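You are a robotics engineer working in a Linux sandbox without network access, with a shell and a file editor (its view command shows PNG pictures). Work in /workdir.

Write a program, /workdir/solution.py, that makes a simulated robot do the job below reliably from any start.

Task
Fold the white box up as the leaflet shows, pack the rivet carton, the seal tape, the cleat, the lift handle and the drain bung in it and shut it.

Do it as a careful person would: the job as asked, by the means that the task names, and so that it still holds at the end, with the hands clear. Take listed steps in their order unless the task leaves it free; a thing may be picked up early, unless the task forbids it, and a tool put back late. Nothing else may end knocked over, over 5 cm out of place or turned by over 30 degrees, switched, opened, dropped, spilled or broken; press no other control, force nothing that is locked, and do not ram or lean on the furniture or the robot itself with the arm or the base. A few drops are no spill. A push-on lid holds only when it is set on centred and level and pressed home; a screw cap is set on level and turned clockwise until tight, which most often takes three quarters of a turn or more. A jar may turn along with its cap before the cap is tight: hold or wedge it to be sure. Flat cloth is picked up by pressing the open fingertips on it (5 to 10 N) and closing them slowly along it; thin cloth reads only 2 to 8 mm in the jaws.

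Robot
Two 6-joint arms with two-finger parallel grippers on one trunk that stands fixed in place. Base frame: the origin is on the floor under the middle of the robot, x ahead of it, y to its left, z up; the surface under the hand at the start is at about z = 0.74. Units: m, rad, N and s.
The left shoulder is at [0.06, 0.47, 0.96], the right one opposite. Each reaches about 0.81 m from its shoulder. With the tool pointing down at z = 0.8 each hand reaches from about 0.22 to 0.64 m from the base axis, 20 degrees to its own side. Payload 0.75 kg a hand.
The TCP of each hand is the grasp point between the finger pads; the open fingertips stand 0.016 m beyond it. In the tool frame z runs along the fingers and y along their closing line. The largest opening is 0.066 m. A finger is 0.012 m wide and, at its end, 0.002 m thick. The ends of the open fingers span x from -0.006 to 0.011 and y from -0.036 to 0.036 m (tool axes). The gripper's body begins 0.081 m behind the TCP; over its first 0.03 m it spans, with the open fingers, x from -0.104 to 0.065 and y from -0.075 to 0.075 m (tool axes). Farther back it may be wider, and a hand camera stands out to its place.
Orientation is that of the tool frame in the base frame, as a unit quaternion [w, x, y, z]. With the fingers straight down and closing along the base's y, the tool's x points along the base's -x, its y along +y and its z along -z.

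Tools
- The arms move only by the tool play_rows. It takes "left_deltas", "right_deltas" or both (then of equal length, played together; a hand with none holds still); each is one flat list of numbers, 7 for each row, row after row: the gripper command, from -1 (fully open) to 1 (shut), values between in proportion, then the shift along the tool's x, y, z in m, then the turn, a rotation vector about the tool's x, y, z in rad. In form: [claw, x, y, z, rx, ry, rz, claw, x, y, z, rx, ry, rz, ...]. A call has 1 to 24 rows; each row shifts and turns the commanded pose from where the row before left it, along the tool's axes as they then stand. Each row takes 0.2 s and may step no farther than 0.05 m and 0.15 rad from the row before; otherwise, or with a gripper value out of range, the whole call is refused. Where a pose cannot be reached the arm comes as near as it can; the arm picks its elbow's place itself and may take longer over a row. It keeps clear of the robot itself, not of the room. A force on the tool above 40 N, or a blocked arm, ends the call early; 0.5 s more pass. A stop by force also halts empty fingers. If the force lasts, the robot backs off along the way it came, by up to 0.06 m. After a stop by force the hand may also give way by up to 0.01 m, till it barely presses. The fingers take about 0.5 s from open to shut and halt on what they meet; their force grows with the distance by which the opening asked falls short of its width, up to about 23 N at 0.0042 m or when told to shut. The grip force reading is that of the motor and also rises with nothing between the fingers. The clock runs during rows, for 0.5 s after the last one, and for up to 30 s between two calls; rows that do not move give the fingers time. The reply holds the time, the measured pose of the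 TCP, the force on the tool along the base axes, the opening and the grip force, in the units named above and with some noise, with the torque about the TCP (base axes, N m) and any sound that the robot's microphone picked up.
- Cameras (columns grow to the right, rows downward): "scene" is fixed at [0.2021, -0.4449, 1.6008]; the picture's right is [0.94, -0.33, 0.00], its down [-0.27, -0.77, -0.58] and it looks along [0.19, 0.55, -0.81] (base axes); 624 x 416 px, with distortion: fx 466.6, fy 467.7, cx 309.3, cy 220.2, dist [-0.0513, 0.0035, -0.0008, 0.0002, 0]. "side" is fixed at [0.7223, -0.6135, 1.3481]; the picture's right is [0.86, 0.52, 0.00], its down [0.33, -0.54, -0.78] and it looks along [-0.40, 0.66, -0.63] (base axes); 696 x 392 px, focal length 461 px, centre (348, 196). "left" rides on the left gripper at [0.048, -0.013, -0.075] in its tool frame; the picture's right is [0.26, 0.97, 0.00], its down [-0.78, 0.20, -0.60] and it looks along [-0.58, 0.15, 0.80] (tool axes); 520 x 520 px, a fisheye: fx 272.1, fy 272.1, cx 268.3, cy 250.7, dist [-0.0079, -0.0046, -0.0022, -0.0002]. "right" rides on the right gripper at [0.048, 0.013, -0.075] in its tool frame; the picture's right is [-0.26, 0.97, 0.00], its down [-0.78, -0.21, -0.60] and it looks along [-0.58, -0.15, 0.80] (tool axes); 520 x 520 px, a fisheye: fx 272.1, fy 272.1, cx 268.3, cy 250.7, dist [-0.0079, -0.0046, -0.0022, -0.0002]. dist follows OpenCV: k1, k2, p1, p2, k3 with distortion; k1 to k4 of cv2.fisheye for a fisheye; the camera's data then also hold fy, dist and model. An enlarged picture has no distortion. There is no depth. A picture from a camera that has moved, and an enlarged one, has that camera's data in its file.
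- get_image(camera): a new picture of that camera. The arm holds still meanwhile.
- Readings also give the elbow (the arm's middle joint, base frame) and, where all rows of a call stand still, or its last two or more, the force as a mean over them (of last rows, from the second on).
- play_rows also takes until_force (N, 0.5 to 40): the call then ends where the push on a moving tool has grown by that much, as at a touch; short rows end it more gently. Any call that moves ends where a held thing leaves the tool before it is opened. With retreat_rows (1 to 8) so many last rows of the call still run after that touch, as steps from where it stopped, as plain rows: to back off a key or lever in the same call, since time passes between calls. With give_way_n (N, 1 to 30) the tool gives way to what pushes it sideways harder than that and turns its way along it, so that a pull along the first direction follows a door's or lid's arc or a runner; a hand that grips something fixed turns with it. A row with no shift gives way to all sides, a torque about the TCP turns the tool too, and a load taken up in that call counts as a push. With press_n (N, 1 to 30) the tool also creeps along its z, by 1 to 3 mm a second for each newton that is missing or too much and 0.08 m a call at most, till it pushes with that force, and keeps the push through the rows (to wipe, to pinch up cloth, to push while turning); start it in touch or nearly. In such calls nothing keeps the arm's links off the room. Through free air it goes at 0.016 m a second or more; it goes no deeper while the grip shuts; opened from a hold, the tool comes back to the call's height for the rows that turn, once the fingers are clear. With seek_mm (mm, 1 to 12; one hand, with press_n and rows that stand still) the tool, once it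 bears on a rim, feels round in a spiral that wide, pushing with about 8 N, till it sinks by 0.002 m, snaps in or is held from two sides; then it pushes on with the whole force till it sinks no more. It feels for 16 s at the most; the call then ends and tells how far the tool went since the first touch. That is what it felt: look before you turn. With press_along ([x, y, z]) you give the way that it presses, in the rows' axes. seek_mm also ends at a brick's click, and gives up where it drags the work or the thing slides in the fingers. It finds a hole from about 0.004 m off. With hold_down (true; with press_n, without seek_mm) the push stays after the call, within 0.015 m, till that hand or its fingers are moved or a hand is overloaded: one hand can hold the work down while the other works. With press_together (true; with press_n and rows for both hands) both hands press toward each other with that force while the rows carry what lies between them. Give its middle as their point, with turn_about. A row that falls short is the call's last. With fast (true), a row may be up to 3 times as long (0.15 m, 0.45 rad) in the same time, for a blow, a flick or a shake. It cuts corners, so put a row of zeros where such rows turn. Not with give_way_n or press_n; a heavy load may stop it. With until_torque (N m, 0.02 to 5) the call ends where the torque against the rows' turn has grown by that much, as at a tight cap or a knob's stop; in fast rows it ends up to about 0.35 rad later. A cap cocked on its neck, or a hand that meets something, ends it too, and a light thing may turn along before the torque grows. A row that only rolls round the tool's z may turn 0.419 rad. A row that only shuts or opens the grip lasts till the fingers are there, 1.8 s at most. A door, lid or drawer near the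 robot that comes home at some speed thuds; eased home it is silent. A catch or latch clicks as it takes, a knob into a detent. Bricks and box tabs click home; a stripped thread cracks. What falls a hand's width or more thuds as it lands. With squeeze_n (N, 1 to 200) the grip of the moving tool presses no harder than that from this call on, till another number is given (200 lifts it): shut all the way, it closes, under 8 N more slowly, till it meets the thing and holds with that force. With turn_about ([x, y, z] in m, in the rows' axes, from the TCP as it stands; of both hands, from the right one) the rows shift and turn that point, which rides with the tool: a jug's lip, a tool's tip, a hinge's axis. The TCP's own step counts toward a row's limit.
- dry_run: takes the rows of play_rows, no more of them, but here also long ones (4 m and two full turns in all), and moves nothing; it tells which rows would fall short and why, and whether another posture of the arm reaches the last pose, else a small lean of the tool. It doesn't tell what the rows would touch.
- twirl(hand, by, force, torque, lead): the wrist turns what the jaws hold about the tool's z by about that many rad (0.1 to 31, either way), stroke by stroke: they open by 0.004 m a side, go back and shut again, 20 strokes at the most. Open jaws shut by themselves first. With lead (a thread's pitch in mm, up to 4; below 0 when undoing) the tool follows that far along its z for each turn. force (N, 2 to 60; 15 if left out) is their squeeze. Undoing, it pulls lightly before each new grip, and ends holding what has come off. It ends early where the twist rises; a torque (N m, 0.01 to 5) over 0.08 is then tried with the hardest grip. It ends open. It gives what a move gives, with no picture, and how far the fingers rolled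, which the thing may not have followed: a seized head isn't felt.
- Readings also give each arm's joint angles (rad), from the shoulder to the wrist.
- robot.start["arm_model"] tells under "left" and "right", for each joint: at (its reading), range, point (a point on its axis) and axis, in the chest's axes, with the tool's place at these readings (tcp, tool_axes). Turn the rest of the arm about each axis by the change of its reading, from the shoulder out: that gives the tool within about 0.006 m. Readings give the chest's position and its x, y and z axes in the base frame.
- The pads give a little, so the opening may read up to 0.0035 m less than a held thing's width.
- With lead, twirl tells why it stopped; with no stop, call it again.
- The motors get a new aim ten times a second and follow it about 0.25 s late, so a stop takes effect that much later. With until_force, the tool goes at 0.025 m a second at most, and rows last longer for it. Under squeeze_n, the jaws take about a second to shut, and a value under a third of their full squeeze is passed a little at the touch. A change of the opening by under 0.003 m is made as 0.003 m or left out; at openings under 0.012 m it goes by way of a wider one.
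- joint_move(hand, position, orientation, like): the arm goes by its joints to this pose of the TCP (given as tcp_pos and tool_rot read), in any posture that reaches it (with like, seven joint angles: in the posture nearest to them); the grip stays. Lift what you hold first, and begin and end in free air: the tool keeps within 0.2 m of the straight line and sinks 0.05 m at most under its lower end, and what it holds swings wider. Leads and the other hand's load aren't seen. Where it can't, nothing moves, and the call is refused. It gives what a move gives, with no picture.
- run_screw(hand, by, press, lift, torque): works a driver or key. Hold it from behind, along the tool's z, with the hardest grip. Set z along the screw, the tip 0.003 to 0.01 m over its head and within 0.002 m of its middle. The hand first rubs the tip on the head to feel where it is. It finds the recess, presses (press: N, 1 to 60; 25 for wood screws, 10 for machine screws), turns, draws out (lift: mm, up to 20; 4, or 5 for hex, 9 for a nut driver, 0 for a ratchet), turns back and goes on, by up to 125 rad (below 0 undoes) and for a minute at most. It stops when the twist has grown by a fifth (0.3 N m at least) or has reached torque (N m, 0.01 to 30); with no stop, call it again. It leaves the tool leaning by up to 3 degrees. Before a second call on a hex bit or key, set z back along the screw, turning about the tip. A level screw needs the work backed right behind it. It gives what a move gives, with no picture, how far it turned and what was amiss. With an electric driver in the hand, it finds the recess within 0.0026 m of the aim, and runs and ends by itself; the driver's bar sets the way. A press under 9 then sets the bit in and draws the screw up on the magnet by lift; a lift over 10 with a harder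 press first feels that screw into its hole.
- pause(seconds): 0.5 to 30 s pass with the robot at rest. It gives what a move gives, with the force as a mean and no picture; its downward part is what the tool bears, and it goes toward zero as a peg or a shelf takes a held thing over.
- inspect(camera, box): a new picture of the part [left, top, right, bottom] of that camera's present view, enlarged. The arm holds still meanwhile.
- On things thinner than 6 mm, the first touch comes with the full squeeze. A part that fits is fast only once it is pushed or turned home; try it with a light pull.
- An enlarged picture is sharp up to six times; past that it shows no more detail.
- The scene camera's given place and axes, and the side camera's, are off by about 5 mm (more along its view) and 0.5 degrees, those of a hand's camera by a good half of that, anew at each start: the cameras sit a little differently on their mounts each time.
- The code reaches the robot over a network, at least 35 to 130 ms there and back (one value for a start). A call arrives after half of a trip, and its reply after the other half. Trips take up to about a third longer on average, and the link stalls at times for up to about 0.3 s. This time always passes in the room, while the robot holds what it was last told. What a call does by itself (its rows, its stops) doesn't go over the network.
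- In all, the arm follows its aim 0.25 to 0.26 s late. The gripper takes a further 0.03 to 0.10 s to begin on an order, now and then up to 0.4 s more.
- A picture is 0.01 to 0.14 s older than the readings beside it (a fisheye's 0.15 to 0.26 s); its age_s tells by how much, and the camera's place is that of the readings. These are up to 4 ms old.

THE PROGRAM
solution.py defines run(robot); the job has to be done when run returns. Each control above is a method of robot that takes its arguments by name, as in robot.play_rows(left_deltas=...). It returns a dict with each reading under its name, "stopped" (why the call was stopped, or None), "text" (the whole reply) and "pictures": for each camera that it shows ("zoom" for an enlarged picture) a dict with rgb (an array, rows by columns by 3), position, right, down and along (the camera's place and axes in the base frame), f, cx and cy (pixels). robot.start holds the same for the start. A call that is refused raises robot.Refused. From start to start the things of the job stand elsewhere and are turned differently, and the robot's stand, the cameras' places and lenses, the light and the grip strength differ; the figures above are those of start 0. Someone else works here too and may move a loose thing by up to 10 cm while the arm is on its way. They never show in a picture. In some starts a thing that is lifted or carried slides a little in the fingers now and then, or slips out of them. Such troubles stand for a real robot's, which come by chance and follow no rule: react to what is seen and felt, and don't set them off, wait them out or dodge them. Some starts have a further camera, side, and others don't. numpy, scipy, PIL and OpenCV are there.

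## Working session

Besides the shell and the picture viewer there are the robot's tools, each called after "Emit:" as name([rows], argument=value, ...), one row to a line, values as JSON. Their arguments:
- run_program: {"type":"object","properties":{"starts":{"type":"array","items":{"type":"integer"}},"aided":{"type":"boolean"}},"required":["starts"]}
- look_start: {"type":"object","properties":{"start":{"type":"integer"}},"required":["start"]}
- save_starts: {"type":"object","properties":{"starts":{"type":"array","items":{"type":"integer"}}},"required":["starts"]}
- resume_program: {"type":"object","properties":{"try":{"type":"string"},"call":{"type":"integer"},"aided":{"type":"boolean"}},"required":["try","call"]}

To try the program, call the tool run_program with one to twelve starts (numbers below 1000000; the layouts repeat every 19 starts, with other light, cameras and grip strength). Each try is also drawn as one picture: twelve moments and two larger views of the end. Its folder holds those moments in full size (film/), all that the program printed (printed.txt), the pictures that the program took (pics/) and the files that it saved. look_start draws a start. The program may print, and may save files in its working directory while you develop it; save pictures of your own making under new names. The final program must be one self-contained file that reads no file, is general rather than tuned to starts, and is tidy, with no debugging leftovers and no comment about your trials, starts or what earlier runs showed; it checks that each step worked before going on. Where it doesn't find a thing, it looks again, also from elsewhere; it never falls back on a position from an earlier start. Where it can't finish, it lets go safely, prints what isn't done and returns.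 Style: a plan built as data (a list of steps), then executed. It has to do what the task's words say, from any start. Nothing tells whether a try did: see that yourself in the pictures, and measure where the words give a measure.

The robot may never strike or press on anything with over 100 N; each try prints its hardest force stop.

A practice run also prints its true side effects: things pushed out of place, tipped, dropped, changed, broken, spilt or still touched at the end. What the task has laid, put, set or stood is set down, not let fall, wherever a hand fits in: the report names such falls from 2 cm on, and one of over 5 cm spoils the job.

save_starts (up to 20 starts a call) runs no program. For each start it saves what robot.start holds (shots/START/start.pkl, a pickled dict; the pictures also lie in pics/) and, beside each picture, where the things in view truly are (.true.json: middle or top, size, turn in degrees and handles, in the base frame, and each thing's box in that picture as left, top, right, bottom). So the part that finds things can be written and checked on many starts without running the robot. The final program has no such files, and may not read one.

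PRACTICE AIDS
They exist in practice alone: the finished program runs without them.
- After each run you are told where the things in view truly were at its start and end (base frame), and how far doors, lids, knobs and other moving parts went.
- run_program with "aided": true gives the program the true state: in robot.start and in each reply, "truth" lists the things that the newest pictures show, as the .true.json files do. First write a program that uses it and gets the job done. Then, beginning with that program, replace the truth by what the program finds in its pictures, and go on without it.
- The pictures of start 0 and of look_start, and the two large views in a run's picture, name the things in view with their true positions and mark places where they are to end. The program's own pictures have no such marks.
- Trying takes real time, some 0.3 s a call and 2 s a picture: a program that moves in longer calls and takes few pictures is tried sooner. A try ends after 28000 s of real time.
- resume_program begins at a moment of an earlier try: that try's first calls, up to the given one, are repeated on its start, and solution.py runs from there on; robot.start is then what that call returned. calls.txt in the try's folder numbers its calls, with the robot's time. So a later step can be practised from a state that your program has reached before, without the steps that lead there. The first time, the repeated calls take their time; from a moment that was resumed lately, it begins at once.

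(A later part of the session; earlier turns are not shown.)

Emit:
resume_program(try="053_start0", call=238, aided=true)

```text
start 0: the program ran to its end; ended at 1010 s after 337 calls; force stops 0; side effects: none; picture: runs/054_start0/film.png
truly, at the start (base frame, m): white box middle [0.323, 0.141, 0.741], turned -16.0 degrees; rivet carton middle [0.587, -0.137, 0.75], turned -1.0 degrees; white box inside top [0.323, 0.143, 0.743], turned -16.0 degrees; seal tape middle [0.674, -0.138, 0.749], turned 147.0 degrees; cleat middle [0.443, -0.148, 0.749], turned -155.0 degrees; lift handle middle [0.492, -0.263, 0.75], turned 152.0 degrees; drain bung middle [0.324, -0.156, 0.75], turned 24.0 degrees; white box front wall middle [0.295, 0.044, 0.741], turned to -0.0 degrees (shut 90.0, open 0.0); lamp rocker middle [0.37, -0.33, 0.759], turned -87.0 degrees; white box right side middle [0.444, 0.106, 0.741], turned to 0.0 degrees (shut 90.0, open 0.0); white box back wall middle [0.351, 0.238, 0.741], turned to -0.0 degrees (shut 90.0, open 0.0); white box wall top middle [0.287, 0.017, 0.741], turned to -0.0 degrees (shut 90.0, open 0.0); white box right front ear middle [0.415, 0.007, 0.741], turned to -0.0 degrees (shut 90.0, open 0.0); white box left side middle [0.202, 0.177, 0.741], turned to 0.0 degrees (shut 90.0, open 0.0); white box inner wall middle [0.279, -0.009, 0.741], turned to -0.0 degrees (shut 90.0, open 0.0); white box right back ear middle [0.472, 0.202, 0.741], turned to 0.0 degrees (shut 90.0, open 0.0)
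truly, at the end (base frame, m): white box middle [0.345, 0.072, 0.741], turned -9.0 degrees; rivet carton middle [0.383, 0.072, 0.753], turned 80.0 degrees; white box inside top [0.345, 0.073, 0.743], turned -9.0 degrees; seal tape middle [0.334, 0.041, 0.752], turned -137.0 degrees; cleat middle [0.291, 0.069, 0.752], turned -97.0 degrees; lift handle middle [0.417, 0.056, 0.753], turned 83.0 degrees; drain bung middle [0.332, 0.099, 0.753], turned 83.0 degrees; lamp rocker middle [0.37, -0.386, 0.759], turned -94.0 degrees; lamp rocker middle [0.37, -0.442, 0.759], turned -88.0 degrees; lamp rocker middle [0.37, -0.33, 0.759], turned -87.0 degrees; horn rocker middle [0.37, -0.498, 0.759], turned -92.0 degrees; power outlet barrel middle [0.455, -0.42, 0.76], turned -90.0 degrees; voltmeter middle [0.455, -0.345, 0.754], turned -86.0 degrees; main switch grip middle [0.455, -0.488, 0.756], turned -96.0 degrees; cube relay middle [0.53, -0.421, 0.758], turned -93.0 degrees; cube relay middle [0.53, -0.355, 0.758], turned -85.0 degrees
truly, parts that move: white box front wall turns from 90 (shut) to 0 (open) degrees: -0 at the start, -1.7 to 90.6 on the way, 89.4 at the end; white box right side turns from 90 (shut) to 0 (open) degrees: 0 at the start, 0 to 90.1 on the way, 89.7 at the end; white box back wall turns from 90 (shut) to 0 (open) degrees: -0 at the start, -1 to 90.5 on the way, 87.4 at the end; white box wall top turns from 90 (shut) to 0 (open) degrees: -0 at the start, -0.1 to 97.6 on the way, 89.4 at the end; white box right front ear turns from 90 (shut) to 0 (open) degrees: -0 at the start, -5.3 to 153.7 on the way, 89.6 at the end; white box left side turns from 90 (shut) to 0 (open) degrees: 0 at the start, 0 to 90.5 on the way, 89.7 at the end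; white box inner wall turns from 90 (shut) to 0 (open) degrees: -0 at the start, -0 to 109.5 on the way, 89.8 at the end; white box right back ear turns from 90 (shut) to 0 (open) degrees: 0 at the start, 0 to 90.1 on the way, 89.4 at the end
```

```bash
cd /workdir && bash dev/p.sh 054 238
```

```text
seen 247 739/1020 off[1 -2]0 fbe=85 ffe=86 nbe=87 near=87 nfe=86
pic 253 off[5 -1]0 tilt 14 far=75
seen 263 426/627 front~14 off[1 -2]-1 front=15 inner=6 top=8
seen 270 535/772 front~49 off[2 -2]-1 far=85 front=49 inner=1 top=1
== 270 raise the front wall
place -120 > 5 [375. 107. 9.] ['9 left joints@0', '6 right joints@1']
seen 280 619/918 off[0 -2]-0
seen 286 430/612 off[1 -2]-0
288 rolled | r [-4.8 -69.7 6.4] e[-4.8 0.2 -5.8] F[-3.5 -1.8 4.5] g37.2
pic 289 off[2 -2]-0 ffe=90 front=89 inner=59 near=90 nfe=90 top=98
294 tilted | r [-2.7 -72.7 14.3] e[0.3 0.9 1.4] F[1.2 1.2 5. ] g37.2
pic 295 off[0 -13]-0 tilt 1 far=90 inner=52
296 shut | r [0. -77.1 11.7] e[3. -3.5 -1.2] F[1.5 0.4 5.4] g12.9
pic 297 off[-1 -3]3 inner=110 top=71
seen 306 401/649 front~88 off[1 -2]-0 ffe=90(84) front=90 inner=99 nfe=90(86) top=80
== 306 roll the inner wall over
!! call 311 ['heard: click, click'] None
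311 ridge | l [-1.4 -65.8 53.2] e[-1.4 4.2 -0.2] F[0.9 -2.3 11.4] g39.6
pic 312 off[1 -2]-0
== 314 press the tabs home
seen 318 385/547 off[0 -3]-0
seen 328 423/620 back~-1 off[1 -1]0 tilt 21
seen 339 530/802 back~41 off[1 -4]-0
== 339 lift the lid off the table
seen 344 413/647 back~41 off[0 -3]-0
seen 353 450/694 back~41 fw~73 off[1 -4]-0 fw=73
== 353 fold the far wing
seen 357 466/690 back~40 off[1 -4]-0
!! call 359 LEFT l14
360 far wing | l [55.6 189.8 100.9] e[-0.3 0.8 2.3] F[1.2 -0.3 -0.9] g12.9
pic 361 off[-2 -3]2 fw=165
== 363 crease the far wing
place -9 > 6 [365. 100. 2.] ['10 left deck@1']
seen 376 426/607 off[-1 -2]0 back=37
seen 381 356/558 off[0 -5]-0
seen 389 456/700 back~37 off[1 -3]-0
seen 399 499/778 back~38 nw~72 off[1 -2]-1 nw=74
== 399 fold the near wing
seen 404 485/716 back~38 off[2 -1]-1
!! call 406 LEFT l12
407 near wing | l [-55.4 192.9 93.8] e[0.5 0.9 -1.3] F[-1.8 -0.5 -0.7] g12.6
pic 408 off[5 -3]-2 nw=166
== 410 crease the near wing
seen 414 485/733 back~39 off[2 -4]-0
seen 423 372/568 back~40 flap~65 off[1 -3]-0 flap=65
== 424 fold the flap
place -21 > 6 [350. 74. -7.] ['9 right joints@0', '19 right joints@0', '17 right joints@0', '6 right joints@0', '8 right joints@0']
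seen 433 334/609 off[1 1]0 nw=94
== 434 bring the tray near the things
plan right (180, 16, 0) True
thing 437 rivet carton 0.95 off[2 -2]-1 tilt 0
441 take | r [262.8 -173.2 4.6] e[-1.5 -0.2 0.1] F[-6.8 -6. 1.6] g53.7
442 shut | r [265.2 -171.4 5.5] e[0.9 1.6 1. ] F[-0.9 -1.1 0.8] g37.5
pic 448 off[-7 4]-2
449 drop | r [31.6 10.1 9.8] e[0.6 1.9 2.3] F[-1.4 -4. 1.1] g37.5
== 450 pack the rivet carton
plan right (45, -48, 0) False
thing 453 seal tape 0.58 off[-4 -6]-25 tilt 0
457 take | r [356.9 -151.2 6.1] e[-0.7 2.4 -1. ] F[-5.4 -2.3 3.5] g65.7
458 shut | r [358.2 -150.8 7.5] e[0.5 2.8 0.4] F[-5. -2.1 3.2] g45.0
pic 462 off[-7 4]-2
463 drop | r [307.1 -178. 7.3] e[0. 0.3 0.2] F[-3.9 -2.3 3.3] g45.0
plan right (15, -24, 0) True
thing 466 seal tape 0.88 off[-2 -3]-17 tilt 0
469 take | r [305.1 -186.8 4.7] e[-0.1 -1.1 -0.5] F[-6.7 -4.9 2.7] g66.0
470 shut | r [306.7 -186.2 5.6] e[1.5 -0.5 0.4] F[-5. -3.6 1.4] g45.3
pic 475 off[-7 4]-2
476 drop | r [-17.9 -19. 10.3] e[5.1 0. 2. ] F[-2.6 -5.8 3.2] g45.3
== 477 pack the seal tape
plan right (0, -8, 0) True
thing 479 cleat 0.93 off[-1 -2]0 tilt 0
482 take | r [126.3 -202.2 3.8] e[1. 0.9 0. ] F[-1.3 -1.2 1.3] g28.5
483 shut | r [126.3 -201.6 3.6] e[0.9 1.5 -0.2] F[-1. -1.5 3.1] g17.1
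pic 487 off[-5 5]-2
488 drop | r [-60.8 1.8 7.1] e[2.2 0.2 0.3] F[-1.6 -7.4 2.8] g17.1
== 489 pack the cleat
plan right (0, -24, 0) True
thing 491 lift handle 0.83 off[0 -2]0 tilt 0
495 take | r [182.7 -307.6 8.3] e[-0.4 1.9 1.3] F[-5.3 -2.9 1.8] g23.7
496 shut | r [183.6 -307.1 7.6] e[0.6 2.4 0.6] F[-6.8 -3.4 1.5] g6.9
pic 501 off[-5 5]-2 fw=92
502 drop | r [67.6 4.3 12.1] e[1.6 -0.6 2.1] F[-6.2 -7.2 2.7] g6.9
== 503 pack the lift handle
plan right (0, -16, 0) True
thing 505 drain bung 0.79 off[-2 -2]-2 tilt 11
508 take | r [1.3 -234.7 3.2] e[-0. -1.7 -1.3] F[-1.3 -2.5 2.6] g36.0
509 shut | r [3.2 -235.7 2.6] e[1.9 -2.6 -2. ] F[-0.7 -1.3 2.5] g18.6
pic 514 off[-2 4]-1
515 drop | r [-22.6 24.3 6.7] e[-1.6 -0.2 -0.8] F[-3.9 -9.1 1.6] g18.6
== 516 pack the drain bung
seen 522 379/756 back~39 off[1 -3]-1
528 62 | l [3.5 30.5 78. ] e[3.5 6.1 -2.5] F[-2.9 5.5 3. ] g50.1 | r [1. -67.8 52.3] e[1. 1.2 -0.7] F[-2.3 -3. 16. ] g0.0
pic 529 off[1 -3]-1 back=90 fbe=90 inner=93 lid=60 top=86
531 tuck | l [2.7 25.1 75.4] e[2.7 3.3 0.1] F[-4.9 5.1 4.7] g49.8 | r [4.8 -59. 70.6] e[4.8 -2.4 0.6] F[-1.6 -8.3 3.1] g0.0
pic 532 off[0 -6]-1 flap=115 lid=64
533 in | l [5.7 19.2 70.6] e[5.7 1.4 7. ] F[-6.2 7.8 12.9] g49.8 | r [7.2 -70.7 54.6] e[7.2 -4.6 -4.4] F[3.6 1.2 -6. ] g0.0
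pic 534 off[4 -9]-1 flap=104 lid=70
TROUBLE 535 shut the lid - the flap did not go in ['shut_lid']
pic 536 off[4 -9]-1 flap=59 lid=76 nbe=90
seen 548 271/654 back~75 lid~13 flap~62 off[0 -1]0 back=50(75) flap=59 fw=92(97) inner=93(97) lid=41(13)
seen 556 203/535 back~68 off[0 -3]-0 inner=93(97) lid=41(14)
561 62 | l [0.7 24.6 80.5] e[0.7 0.2 0. ] F[-2.5 2.1 2.3] g50.1 | r [1.4 -67.7 51.9] e[1.4 1.3 -1.1] F[-2.7 -3. 18.2] g0.0
pic 562 off[1 -3]-0 back=85 lid=68
564 tuck | l [0.6 22.3 75.6] e[0.6 0.5 0.3] F[-3. 3.1 4.2] g50.1 | r [3.7 -60.7 69.5] e[3.7 -4.1 -0.5] F[-1.6 -6.9 3.2] g0.0
pic 565 off[0 -4]-0 flap=106 lid=73
566 in | l [0.6 18.2 63.9] e[0.6 0.4 0.3] F[-3.8 3. 3.7] g49.8 | r [4.2 -67.6 59.3] e[4.2 -1.5 0.3] F[2. 1.5 -2.5] g0.0
pic 567 off[0 -3]-1 flap=92 lid=84
569 down | l [-0.9 17. 52. ] e[-0.9 0.5 -3. ] F[-3. 2.9 21.2] g49.8 | r [1.1 -149.8 81.1] e[1.1 0.2 1.1] F[2.2 3.9 -2.7] g59.7
pic 570 off[0 -3]-1 back=90 flap=87 lid=93
pic 573 off[0 -3]-1
== 573 shut the lid
== 575 take the hands away
== 575 end
```

```bash
cd /workdir && Q=1 bash dev/o.sh 4 400 514 529 532 534 536 565 567 573
```

```text
runs/054_start0
```

View /workdir/pics/a.png

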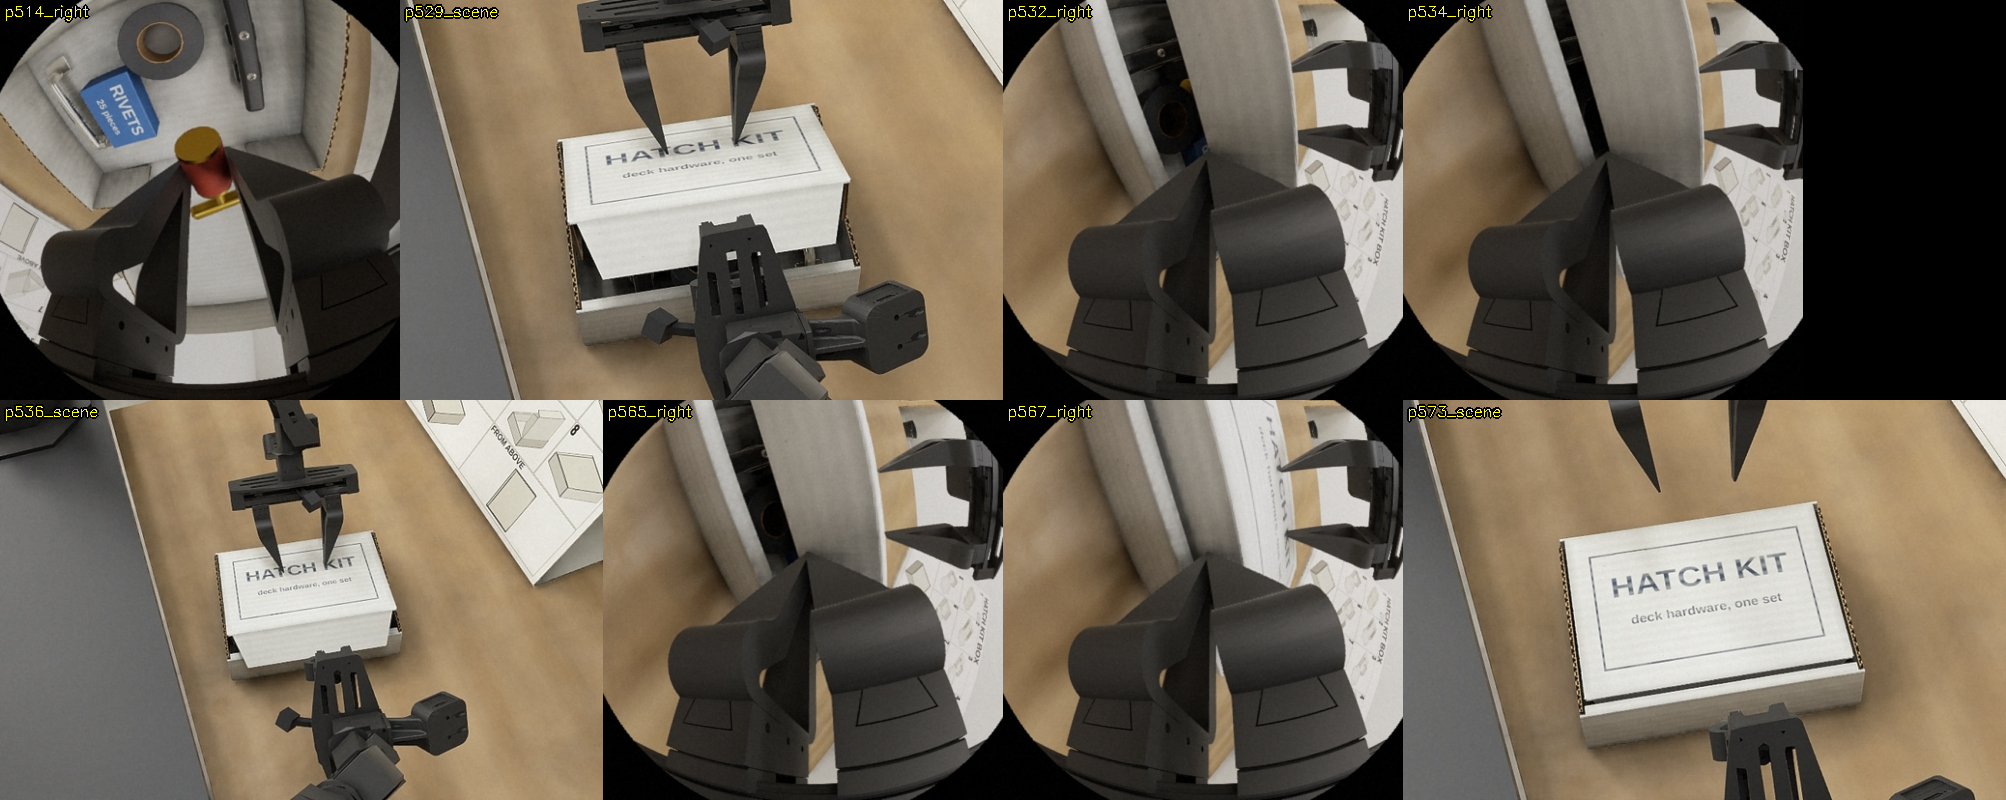

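```bash
cd /workdir && sed -n '1,/^class Calibration/p' dev/vision.py
```

```text
# ---------------------------------------------------------------- the box and how it is seen
TABLE, BOARD = 0.74, 0.003
UP = np.array([0.0, 0.0, 1.0])


def box_panels():
    """Each panel: parent, a point of its crease, the way out from it, outline (mm), cut edges."""
    def both(half):
        return half + [(-u, v) for u, v in half[::-1]]

    tabs = [(99.2, -132.5), (95.8, -179.7), (73.5, -179.7), (71.5, -182.7), (40.5, -182.7), (38.5, -179.7)]
    out = {
        "base": (None, (0, 0), (1, 0), both([(101.5, -76.5), (101.5, 76.5)]), []),
        "front": ("base", (0, -76.5), (0, -1), both([(103, -76.5), (103, -125.6)]), [0, 2]),
        "top": ("front", (0, -125.6), (0, -1), both([(99.2, -125.6), (99.2, -132.5)]), [0, 2]),
        "inner": ("top", (0, -132.5), (0, -1), both(tabs), range(11)),
        "back": ("base", (0, 76.5), (0, 1), both([(101.8, 76.5), (101.8, 125.6)]), [0, 2]),
        "lid": ("back", (0, 125.6), (0, 1), both([(96.5, 125.6), (96.5, 268.5)]), []),
        "flap": ("lid", (0, 268.5), (0, 1), both([(92.7, 268.5), (81, 310)]), [0, 1, 2]),
    }
    for s, name in ((-1, "near"), (1, "far")):
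        def at(points):
            return [(s * u, v) for u, v in points]
        out[name] = ("base", (s * 101.5, 0), (s, 0), at([(101.5, -74), (151, -74), (151, 74), (101.5, 74)]), [1])
        out[name + " front ear"] = (name, (s * 127, -73), (0, -1), at(
            [(105.2, -73), (105.2, -133.5), (139, -133.5), (149.2, -113.5), (149.2, -73)]), range(4))
        out[name + " back ear"] = (name, (s * 127, 73), (0, 1), at(
            [(105, 73), (105, 129.6), (139, 129.6), (149.2, 109.6), (149.2, 73)]), range(4))
        out[name + " wing"] = ("lid", (s * 96.5, 197), (s, 0), at(
            [(96.5, 132), (104.5, 133.5), (113.5, 138.5), (122, 148.5), (130, 160), (138.5, 177), (138.5, 246.5),
             (96.5, 263)]), range(7))
    return out


PANELS = box_panels()
NAMES = list(PANELS)
INDEX = {name: k for k, name in enumerate(NAMES)}
OUTLINES = [np.array(PANELS[name][3], float) / 1000 for name in NAMES]


def cut_edges(step=0.004):
    """Points along the cut edges of the flat blank: panel, place, outward normal."""
    rows = []
    slots = [np.array([(37.7, -72.7), (37.7, -68), (74.5, -68), (74.5, -72.7)]) * [s, 1] / 1000 for s in (-1, 1)]
    shapes = [(k, OUTLINES[k], PANELS[name][4], 1) for k, name in enumerate(NAMES)]
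    for k, poly, cuts, out in shapes + [(0, slot, [1, 3], -1) for slot in slots]:
        nxt = np.roll(poly, -1, 0)
        turn = out * np.sign(np.sum(poly[:, 0] * nxt[:, 1] - poly[:, 1] * nxt[:, 0]))
        for e in cuts:
            d = nxt[e] - poly[e]
            count = int(np.linalg.norm(d) / step)
            rows += [[k, *(poly[e] + d * (j + 0.5) / count), 0, *(turn * unit([d[1], -d[0]])), 0] for j in range(count)]
    rows = np.array(rows)
    return rows[:, 0].astype(int), rows[:, 1:4], rows[:, 4:7]


def carried_by():
    """[i, k] tells whether the crease of panel k moves panel i."""
    m = np.eye(len(NAMES), dtype=bool)
    for k, name in enumerate(NAMES[1:], 1):
        m[k] |= m[INDEX[PANELS[name][0]]]
    return m


EDGE_PANEL, EDGE_AT, EDGE_OUT = cut_edges()
CARRIED = carried_by()


def in_polygon(p, poly):
    a, b = poly[None], np.roll(poly, -1, 0)[None]
    x, y = p[:, :1], p[:, 1:2]
    span = b[..., 1] - a[..., 1]
    cross = a[..., 0] + (y - a[..., 1]) * (b[..., 0] - a[..., 0]) / np.where(span == 0, 1e-12, span)
    return (((a[..., 1] > y) != (b[..., 1] > y)) & (x < cross)).sum(1) % 2 == 1


class Box:
    """The place of the box's floor (under its middle) and the angle of every crease."""

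    def __init__(self, x, y, yaw):
        self.t = pose([x, y, TABLE], rz(yaw))
        self.angles, self.locked = np.zeros(len(NAMES)), {}

    def copy(self, angles=()):
        other = Box(0, 0, 0)
        other.t, other.angles, other.locked = self.t.copy(), self.angles.copy(), self.locked
        for name in angles:
            other[name] = angles[name]
        return other

    def put(self, x, y, yaw):
        other = self.copy()
        other.t = Box(x, y, yaw).t
        return other

    def lock(self):
        """From now on the tray is rigid."""
        self.locked = {name: 90 for name in NAMES if name.endswith(("front", "far", "ear"))} | {"top": 83, "inner": 97}
        self.angles = self.copy(self.locked).angles

    @property
    def lid_angles(self):
        return [self[name] for name in ("back", "lid", "flap")]

    @property
    def yaw(self):
        return np.arctan2(self.t[1, 0], self.t[0, 0])

    def __getitem__(self, name):
        return np.degrees(self.angles[INDEX[name]])

    def __setitem__(self, name, degrees):
        self.angles[INDEX[name]] = np.radians(degrees)

    def frames(self):
        """For each panel: its transform from the flat blank, a point of its crease, the crease's axis."""
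        ts, points, axes = [self.t @ pose(UP * BOARD / 2, np.eye(3))], [self.t[:3, 3]], [UP]
        for k, name in enumerate(NAMES[1:], 1):
            parent, at, out = PANELS[name][:3]
            p, a, t = np.array([*at, 0]) / 1000, np.array([out[1], -out[0], 0.0]), ts[INDEX[parent]]
            r = rotm(a * self.angles[k])
            ts.append(t @ pose(p - r @ p, r))
            points.append(t[:3, :3] @ p + t[:3, 3])
            axes.append(t[:3, :3] @ a)
        return np.array(ts), np.array(points), np.array(axes)

    def seen_edges(self, eye, pick=slice(None)):
        """Points on the cut edges, their outward normals, the normals of their panels and whether the eye sees them."""
        ts, panel = self.frames()[0], EDGE_PANEL[pick]
        r = ts[panel, :3, :3]
        p, free = np.einsum("nij,nj->ni", r, EDGE_AT[pick]) + ts[panel, :3, 3], np.ones(len(panel), bool)
        for k, t in enumerate(ts):
            a, e = (p - t[:3, 3]) @ t[:3, :3], (eye - t[:3, 3]) @ t[:3, :3]
            i = np.flatnonzero((a[:, 2] * e[2] < 0) & (panel != k) & free)
            if len(i):
                hit = a[i] + (e - a[i]) * (a[i, 2] / (a[i, 2] - e[2]))[:, None]
                free[i[in_polygon(hit, OUTLINES[k])]] = False
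        return p, np.einsum("nij,nj->ni", r, EDGE_OUT[pick]), r[:, :, 2], free


class View(Camera):
    """A picture made ready for finding the rims of white board."""

    def __init__(self, pic, name, q=None):
        super().__init__(pic)
        self.name, self.q, self.given = name, q, self.t.copy()
        rgb = cv2.GaussianBlur(self.rgb.astype(np.float32), (0, 0), 0.8)
        self.white = np.percentile(rgb[..., 0], 95)
        self.blue = rgb[..., 2] / self.white
        smooth = cv2.GaussianBlur(rgb, (0, 0), 1.2)
        self.pale = (smooth[..., 2] + 1) / (smooth[..., 0] + 1)
        self.dark = smooth[..., 0] < 0.45 * self.white
        bulk = cv2.morphologyEx((self.dark & (self.pale > 0.7)).astype(np.uint8), cv2.MORPH_OPEN, np.ones((7, 7)))
        self.hidden = cv2.dilate(bulk, np.ones((9, 9))).astype(np.float32)

    def to_rim(self):
        """For each of twelve directions: how far each pixel is from a step that way from white to brown."""
        gx, gy = (cv2.Sobel(-self.pale, cv2.CV_32F, k, 1 - k) for k in (1, 0))
        steps = (cv2.Canny(np.int16(gx * 1000), np.int16(gy * 1000), 110, 220, L2gradient=True) > 0) & (self.hidden == 0)
        way = np.arctan2(gy, gx)
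        return np.array([cv2.distanceTransform(np.uint8(~(steps & (np.cos(way - k * np.pi / 6) > 0.9))), cv2.DIST_L2, 3)
                         for k in range(12)])

    def to_line(self):
        """How far each pixel is from a thin dark line."""
        dip = cv2.morphologyEx(self.blue, cv2.MORPH_BLACKHAT, np.ones((11, 11)))
        return cv2.distanceTransform(np.uint8((dip < 0.07) | (self.hidden > 0)), cv2.DIST_L2, 3)

    def support(self, p, n, slack):
        """How well (0 to 1) rim points with pixel normals n lie on such steps, when they may be off by slack (m)."""
        u = np.round(self.project(p)).astype(int)
        inside = np.clip(u, 0, np.array(self.pale.shape[::-1]) - 1)
        way = np.round(np.arctan2(n[:, 1], n[:, 0]) * 6 / np.pi).astype(int) % 12
        reach = 1.5 + slack * self.f[0] / np.linalg.norm(p - self.t[:3, 3], axis=-1)
        return np.maximum(1 - self.to_rim[way, inside[..., 1], inside[..., 0]] / reach, 0) * (u == inside).all(-1)

    def rims(self, box, pick=slice(None)):
        """The rims of the faces turned to the camera: points, pixels, outward pixel normals, whether in sight."""
        p, out, face, free = box.seen_edges(self.t[:3, 3], pick)
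        slant = self.facing(p, face)
        p = p + face * (np.sign(slant) * BOARD / 2)[:, None]
        u = self.project(p)
        t = self.project(p + 1e-4 * np.cross(face, out)) - u
        n = np.column_stack([t[:, 1], -t[:, 0]]) / np.maximum(np.linalg.norm(t, axis=1), 1e-9)[:, None]
        n *= np.sign(((self.project(p + 1e-4 * out) - u) * n).sum(1))[:, None]
        return p, u, n, free & (np.abs(slant) > 0.1)

    def facing(self, p, normal):
        """The cosines between normals and the way to the camera; zero where the picture does not show the point."""
        ray = self.t[:3, 3] - p
        shown = (ray @ self.t[:3, 2] < -0.02) & (sample(self.hidden, self.project(p), 1.0) < 0.01)
        return shown * (ray * normal).sum(1) / np.linalg.norm(ray, axis=1)

    def evidence(self, box, pick):
        """How much speaks for these edges: steps from white to brown at the rims, dark lines where a cut faces the camera."""
        p, out, _, free = box.seen_edges(self.t[:3, 3], pick)
        rim, _, n, shown = self.rims(box, pick)
        steps = self.support(rim, n, 0.003)[shown & ((out[:, 2] > -0.7) | (p[:, 2] > TABLE + 0.012))]
        reach = 1.5 + 0.002 * self.f[0] / np.linalg.norm(p - self.t[:3, 3], axis=1)
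        lines = np.maximum(1 - sample(self.to_line, self.project(p)) / reach, 0) - 0.3
        return steps.sum() + lines[free & (self.facing(p, out) > 0.4)].sum()


def nudged(t, x):
    return pose(t[:3, 3] + x[:3], rotm(x[3:]) @ t[:3, :3])


def difference(a, b):
    return np.r_[a[:3, 3] - b[:3, 3], rotv(a[:3, :3] @ b[:3, :3].T)]


def refine(box, views, reaches, place, creases, slack):
    """Fit the box's place, its creases and the cameras to the rims seen; the last three are how far each may be off."""
    n = 6 + len(NAMES)
    sigma = np.maximum(np.r_[place, creases, np.tile(slack, len(views))], 1e-7)
    x, before, cams = np.zeros(len(sigma)), box.copy(), [v.t.copy() for v in views]
    for reach in reaches:
        _, points, axes = box.frames()
        found = []
        for j, v in enumerate(views):
            p, u, nrm, free = v.rims(box)
            v.sought, v.matched = free, np.zeros(len(p), bool)
            if not free.any():
                continue
            i = np.flatnonzero(free)
            off, depth = find_steps(v.blue, u[i], nrm[i], reach, v.hidden)
            i, off = i[depth > 0.06], off[depth > 0.06]
            v.matched[i] = np.abs(off) < 1.3
            p, u, nrm = p[i], u[i], nrm[i]
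            g = np.column_stack([((v.project(p + 1e-5 * e) - u) * nrm).sum(1) / 1e-5 for e in np.eye(3)])
            jac = np.zeros((len(i), len(x)))
            jac[:, :3], jac[:, 3:6] = g, np.cross(p - box.t[:3, 3], g)
            jac[:, 6:n] = (np.cross(axes[None], p[:, None] - points[None]) * g[:, None]).sum(2) * CARRIED[EDGE_PANEL[i]]
            jac[:, n + 6 * j:n + 6 * j + 6] = -np.hstack([g, np.cross(p - v.t[:3, 3], g)])
            found.append((jac * sigma, off, np.hypot(0.7, 0.0007 * np.linalg.norm(g, axis=1))))
        if not found:
            return np.zeros((len(x), len(x)))
        jac, off, noise = (np.concatenate(a) for a in zip(*found))
        dx = np.zeros(len(x))
        for scale in (0.7, 0.4, 0.25, 0.25):
            w = noise ** -2.0 / (1 + ((off - jac @ dx) / (scale * reach + 0.3)) ** 2) ** 2
            info = jac.T * w @ jac
            dx = np.linalg.solve(info + np.eye(len(x)), jac.T * w @ off - x / sigma)
        x += dx * sigma
        box.t, box.angles = nudged(before.t, x[:6]), before.angles + x[6:n]
        for j, v in enumerate(views):
            v.t = nudged(cams[j], x[n + 6 * j:n + 6 * j + 6])
    return info / np.outer(sigma, sigma)


def seek_place(box, views, shift, turn, pick=slice(None)):
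    """Move the box on the table, by up to shift and turn, to where its rims are best seen."""
    cell = max(shift / 14, 0.003)
    offsets = table_grid((0, 0), round(shift / cell) * cell, cell, 0).reshape(-1, 1, 3)
    rims, centre, best = [v.rims(box, pick) for v in views], box.t[:3, 3], (-1, None)
    for a in np.linspace(-turn, turn, 1 + 2 * int(turn * 0.15 / cell + 0.5)):
        score = sum(v.support((p[free][::2] - centre) @ rz(a).T + centre + offsets, n[free][::2], 1.5 * cell).sum(1)
                    for v, (p, _, n, free) in zip(views, rims))
        score = (score + 1) * (1 - 0.1 * (offsets[:, 0] ** 2).sum(1) / shift ** 2 - 0.1 * (a / turn) ** 2)
        best = max(best, (score.max(), np.r_[offsets[score.argmax(), 0], 0, 0, a]), key=first)
    box.t = nudged(box.t, best[1])


def seek_crease(box, views, name, low, high):
    """Set a crease to the angle at which the rims that it carries are best seen."""
    pick, prior = np.flatnonzero(CARRIED[EDGE_PANEL, INDEX[name]]), box[name]

    def score(angle):
        return sum(v.evidence(box.copy({name: angle}), pick) for v in views) - 4 * min(abs(angle - prior) / 30, 1)

    box[name] = max(np.arange(low, high + 1, 2.0), key=score)


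def table_grid(centre, half, cell, z):
    s = np.arange(-half, half + cell / 2, cell)
    x, y = np.meshgrid(centre[0] + s, centre[1] + s)
    return np.stack([x, y, np.full_like(x, z)], -1)


def find_blank(views, centre, half, yaws, cell=0.005):
    """The place at which the flat blank best explains the pale patch on the table, and how well."""
    grid = table_grid(centre, half + 0.35, cell, TABLE + BOARD)
    votes = 0
    for v in views:
        px = v.project(grid)
        ahead = (grid - v.t[:3, 3]) @ v.t[:3, 2] > 0.03
        lit = (sample((~v.dark).astype(np.float32), px) > 0.99) & ahead
        if lit.sum() > 200:
            pale = sample(v.pale, px)
            wood, board = np.percentile(pale[lit], [8, 92])
            votes = votes + lit * np.clip((pale - (wood + board) / 2) / 0.06, -1, 1)
    votes = np.clip(votes + np.zeros(grid.shape[:2]), -1, 1).astype(np.float32)
    k, best = int(round(0.35 / cell)), (-1, None)
    for yaw in yaws:
        mask = np.zeros((2 * k + 1, 2 * k + 1), np.uint8)
        for poly in OUTLINES:
            cv2.fillPoly(mask, [np.round((poly @ rz(yaw)[:2, :2].T / cell + k) * 16).astype(np.int32)], 1, shift=4)
        disc = cv2.getStructuringElement(cv2.MORPH_ELLIPSE, (9, 9))
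        wide, core = cv2.dilate(mask, disc).astype(np.float32), cv2.erode(mask, disc).astype(np.float32)
        shape = 2 * mask - wide - 0.8 * core
        _, score, _, (i, j) = cv2.minMaxLoc(cv2.matchTemplate(votes, shape / np.abs(shape).sum(), cv2.TM_CCORR))
        if score > best[0]:
            best = score, Box(*grid[j + k, i + k, :2], yaw)
    return best


def sight_blank(view, box):
    """Where a camera stands relative to the flat blank, and how sharply that is known; None if it is not seen well."""
    _, rough = find_blank([view], box.t[:2, 3], 0.05, box.yaw + np.radians(np.arange(-8, 9, 2)))
    still = np.zeros(len(NAMES))
    info = refine(rough, [view], (14, 10, 8, 6, 4, 3, 2, 2), np.zeros(6), still, [0.02] * 3 + [0.06] * 3)[-6:, -6:]
    if view.matched.sum() < 130 or view.matched.sum() < 0.6 * view.sought.sum():
        return None
    cov = np.linalg.inv(info + np.eye(6)) + np.diag([0.0003] * 3 + [0.0012] * 3) ** 2
    return inv(rough.t) @ view.t, np.linalg.cholesky(np.linalg.inv(cov)).T


def finger_outline():
    """Points and tangents along the outline of the open fingers as the hand's camera sees them (tool frame)."""
    a, da = np.array([7.67, 36.0, 15.46]), np.array([0.213, 0.402, -1])
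    b, db = np.array([-1.75, 33.0, 15.56]), np.array([-0.351, 0.095, -1])
    end = np.array([9.42, 0, -0.1])
    rows = [(a + t * da, da) for t in range(2, 30, 2)] + [(b + t * db, -db) for t in range(2, 60, 3)]
    rows = np.array(rows + [(b + t * end, unit(end)) for t in np.linspace(0.2, 0.8, 6)])
    return np.vstack([rows[:, 0], rows[:, 0] * [1, -1, 1]]) / 1000, np.vstack([rows[:, 1], rows[:, 1] * [-1, 1, -1]])


def find_mount(views, nominal):
    """The camera's place on the hand, from the outline of the open fingers in its pictures."""
    cam, (p, along) = views[0], finger_outline()
    img = cv2.GaussianBlur(np.log(np.mean([v.rgb.mean(2) for v in views], 0).astype(np.float32) + 20), (0, 0), 0.8)

    def pixels(x, points):
        t = nudged(nominal, x)
        return cam.lens((points - t[:3, 3]) @ t[:3, :3])

    def outline(x):
        u = pixels(x, p)
        t = pixels(x, p + 1e-4 * along) - u
        return u, np.column_stack([-t[:, 1], t[:, 0]]) / np.linalg.norm(t, axis=1)[:, None]

    def contrast(x):
        u, n = outline(x)
        return (sample(img, u - 3 * n) - sample(img, u + 3 * n)).sum()

    steps = np.arange(-0.009, 0.0091, 0.001)
    x = max((np.r_[nominal[:3, :3] @ [a, b, c], 0, 0, 0] for a in steps for b in steps for c in (-0.003, 0, 0.003)),
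            key=contrast)
    sigma = np.array([0.0025] * 3 + [0.0045] * 3)
    for reach in (6, 4, 3, 2, 2):
        u, n = outline(x)
        off, depth = find_steps(img, u, n, reach)
        w = (depth > 0.1) / (1 + (4 * off / reach) ** 2) / 0.3 ** 2
        jac = np.column_stack([((pixels(x + 1e-5 * e, p) - u) * n).sum(1) / 1e-5 for e in np.eye(6)])
        x = x + np.linalg.solve(jac.T * w @ jac + np.diag(sigma ** -2), jac.T * w @ off - x / sigma ** 2)
    return nudged(nominal, x)


class Calibration:
```

```bash
cd /workdir && sed -n '/^def locate/,$p' dev/vision.py
```

```text
def locate(box, views, shift, loose):
    """Fit the box to pictures; it may be off by shift (m), and the creases in loose anywhere in their ranges."""
    firm = np.flatnonzero(~CARRIED[EDGE_PANEL][:, [INDEX[name] for name in loose]].any(1))
    seek_place(box, views, shift, min(7 * shift, 0.6), firm)
    if shift > 0.04:
        seek_place(box, views, 0.02, 0.14, firm)
    for name, (low, high) in loose.items():
        seek_crease(box, views, name, low, high)
    creases = np.radians([0] + [0 if name in box.locked else 5 if name in loose else 2 for name in NAMES[1:]])
    refine(box, views, (7, 5, 4, 3, 2, 2), [0.004, 0.004, 0, 0, 0, 0.025], creases, [0.0005] * 3 + [0.002] * 3)
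    return sum(v.matched.astype(int) for v in views), sum(v.sought.astype(int) for v in views)
```

```bash
cd /workdir && python3 - <<'E'
exec(open('dev/ed.py').read())
ed('moves','polar(34, -lid - flap)','polar(26, -lid - flap)','max(50.6 + up, 59)','max(50.6 + up, 62)')
ed('job','''(68, 116), 4)])''','''(68, 118), 4)])''','((74, 110), (80, 102))])','((74, 116), (80, 108))])',
'''        show("62"), peek(0, 0, 0.15, w=50)
''','''        self.box = box.copy({"back": 50, "lid": 38, "flap": 60})
        show("62")
''',
'''        rig.wait(3)
        peek(0, 0, 0.15, w=50)
''','''        rig.wait(3)
        self.pictures(HANDS, 0.1)
''',
'''            peek()
            rig.move(right=[wall_lift''','''            rig.move(right=[wall_lift''',
', level=True)',')')
ed('rig','a, b, level=True)','a, b)')
ed('all','99, 2','99, 3')
E
cat > dev/t.sh <<'E'
# t.sh RUNPREFIX : troubles only
for d in runs/$1*; do echo "# ${d#runs/} $(grep '== snap' $d/out.txt | tail -2 | head -1 | cut -c9-)"; grep -E "TROUBLE|Error|File|\?\?|!!" $d/out.txt | grep -v "click\|(left hand): the held thing left" | sed -E 's/^ *//; s/ +/ /g; s/\(the readings.*//' | cut -c1-${W:-160}; done
E
python3 dev/mk.py all
```

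```text
(no output)
```

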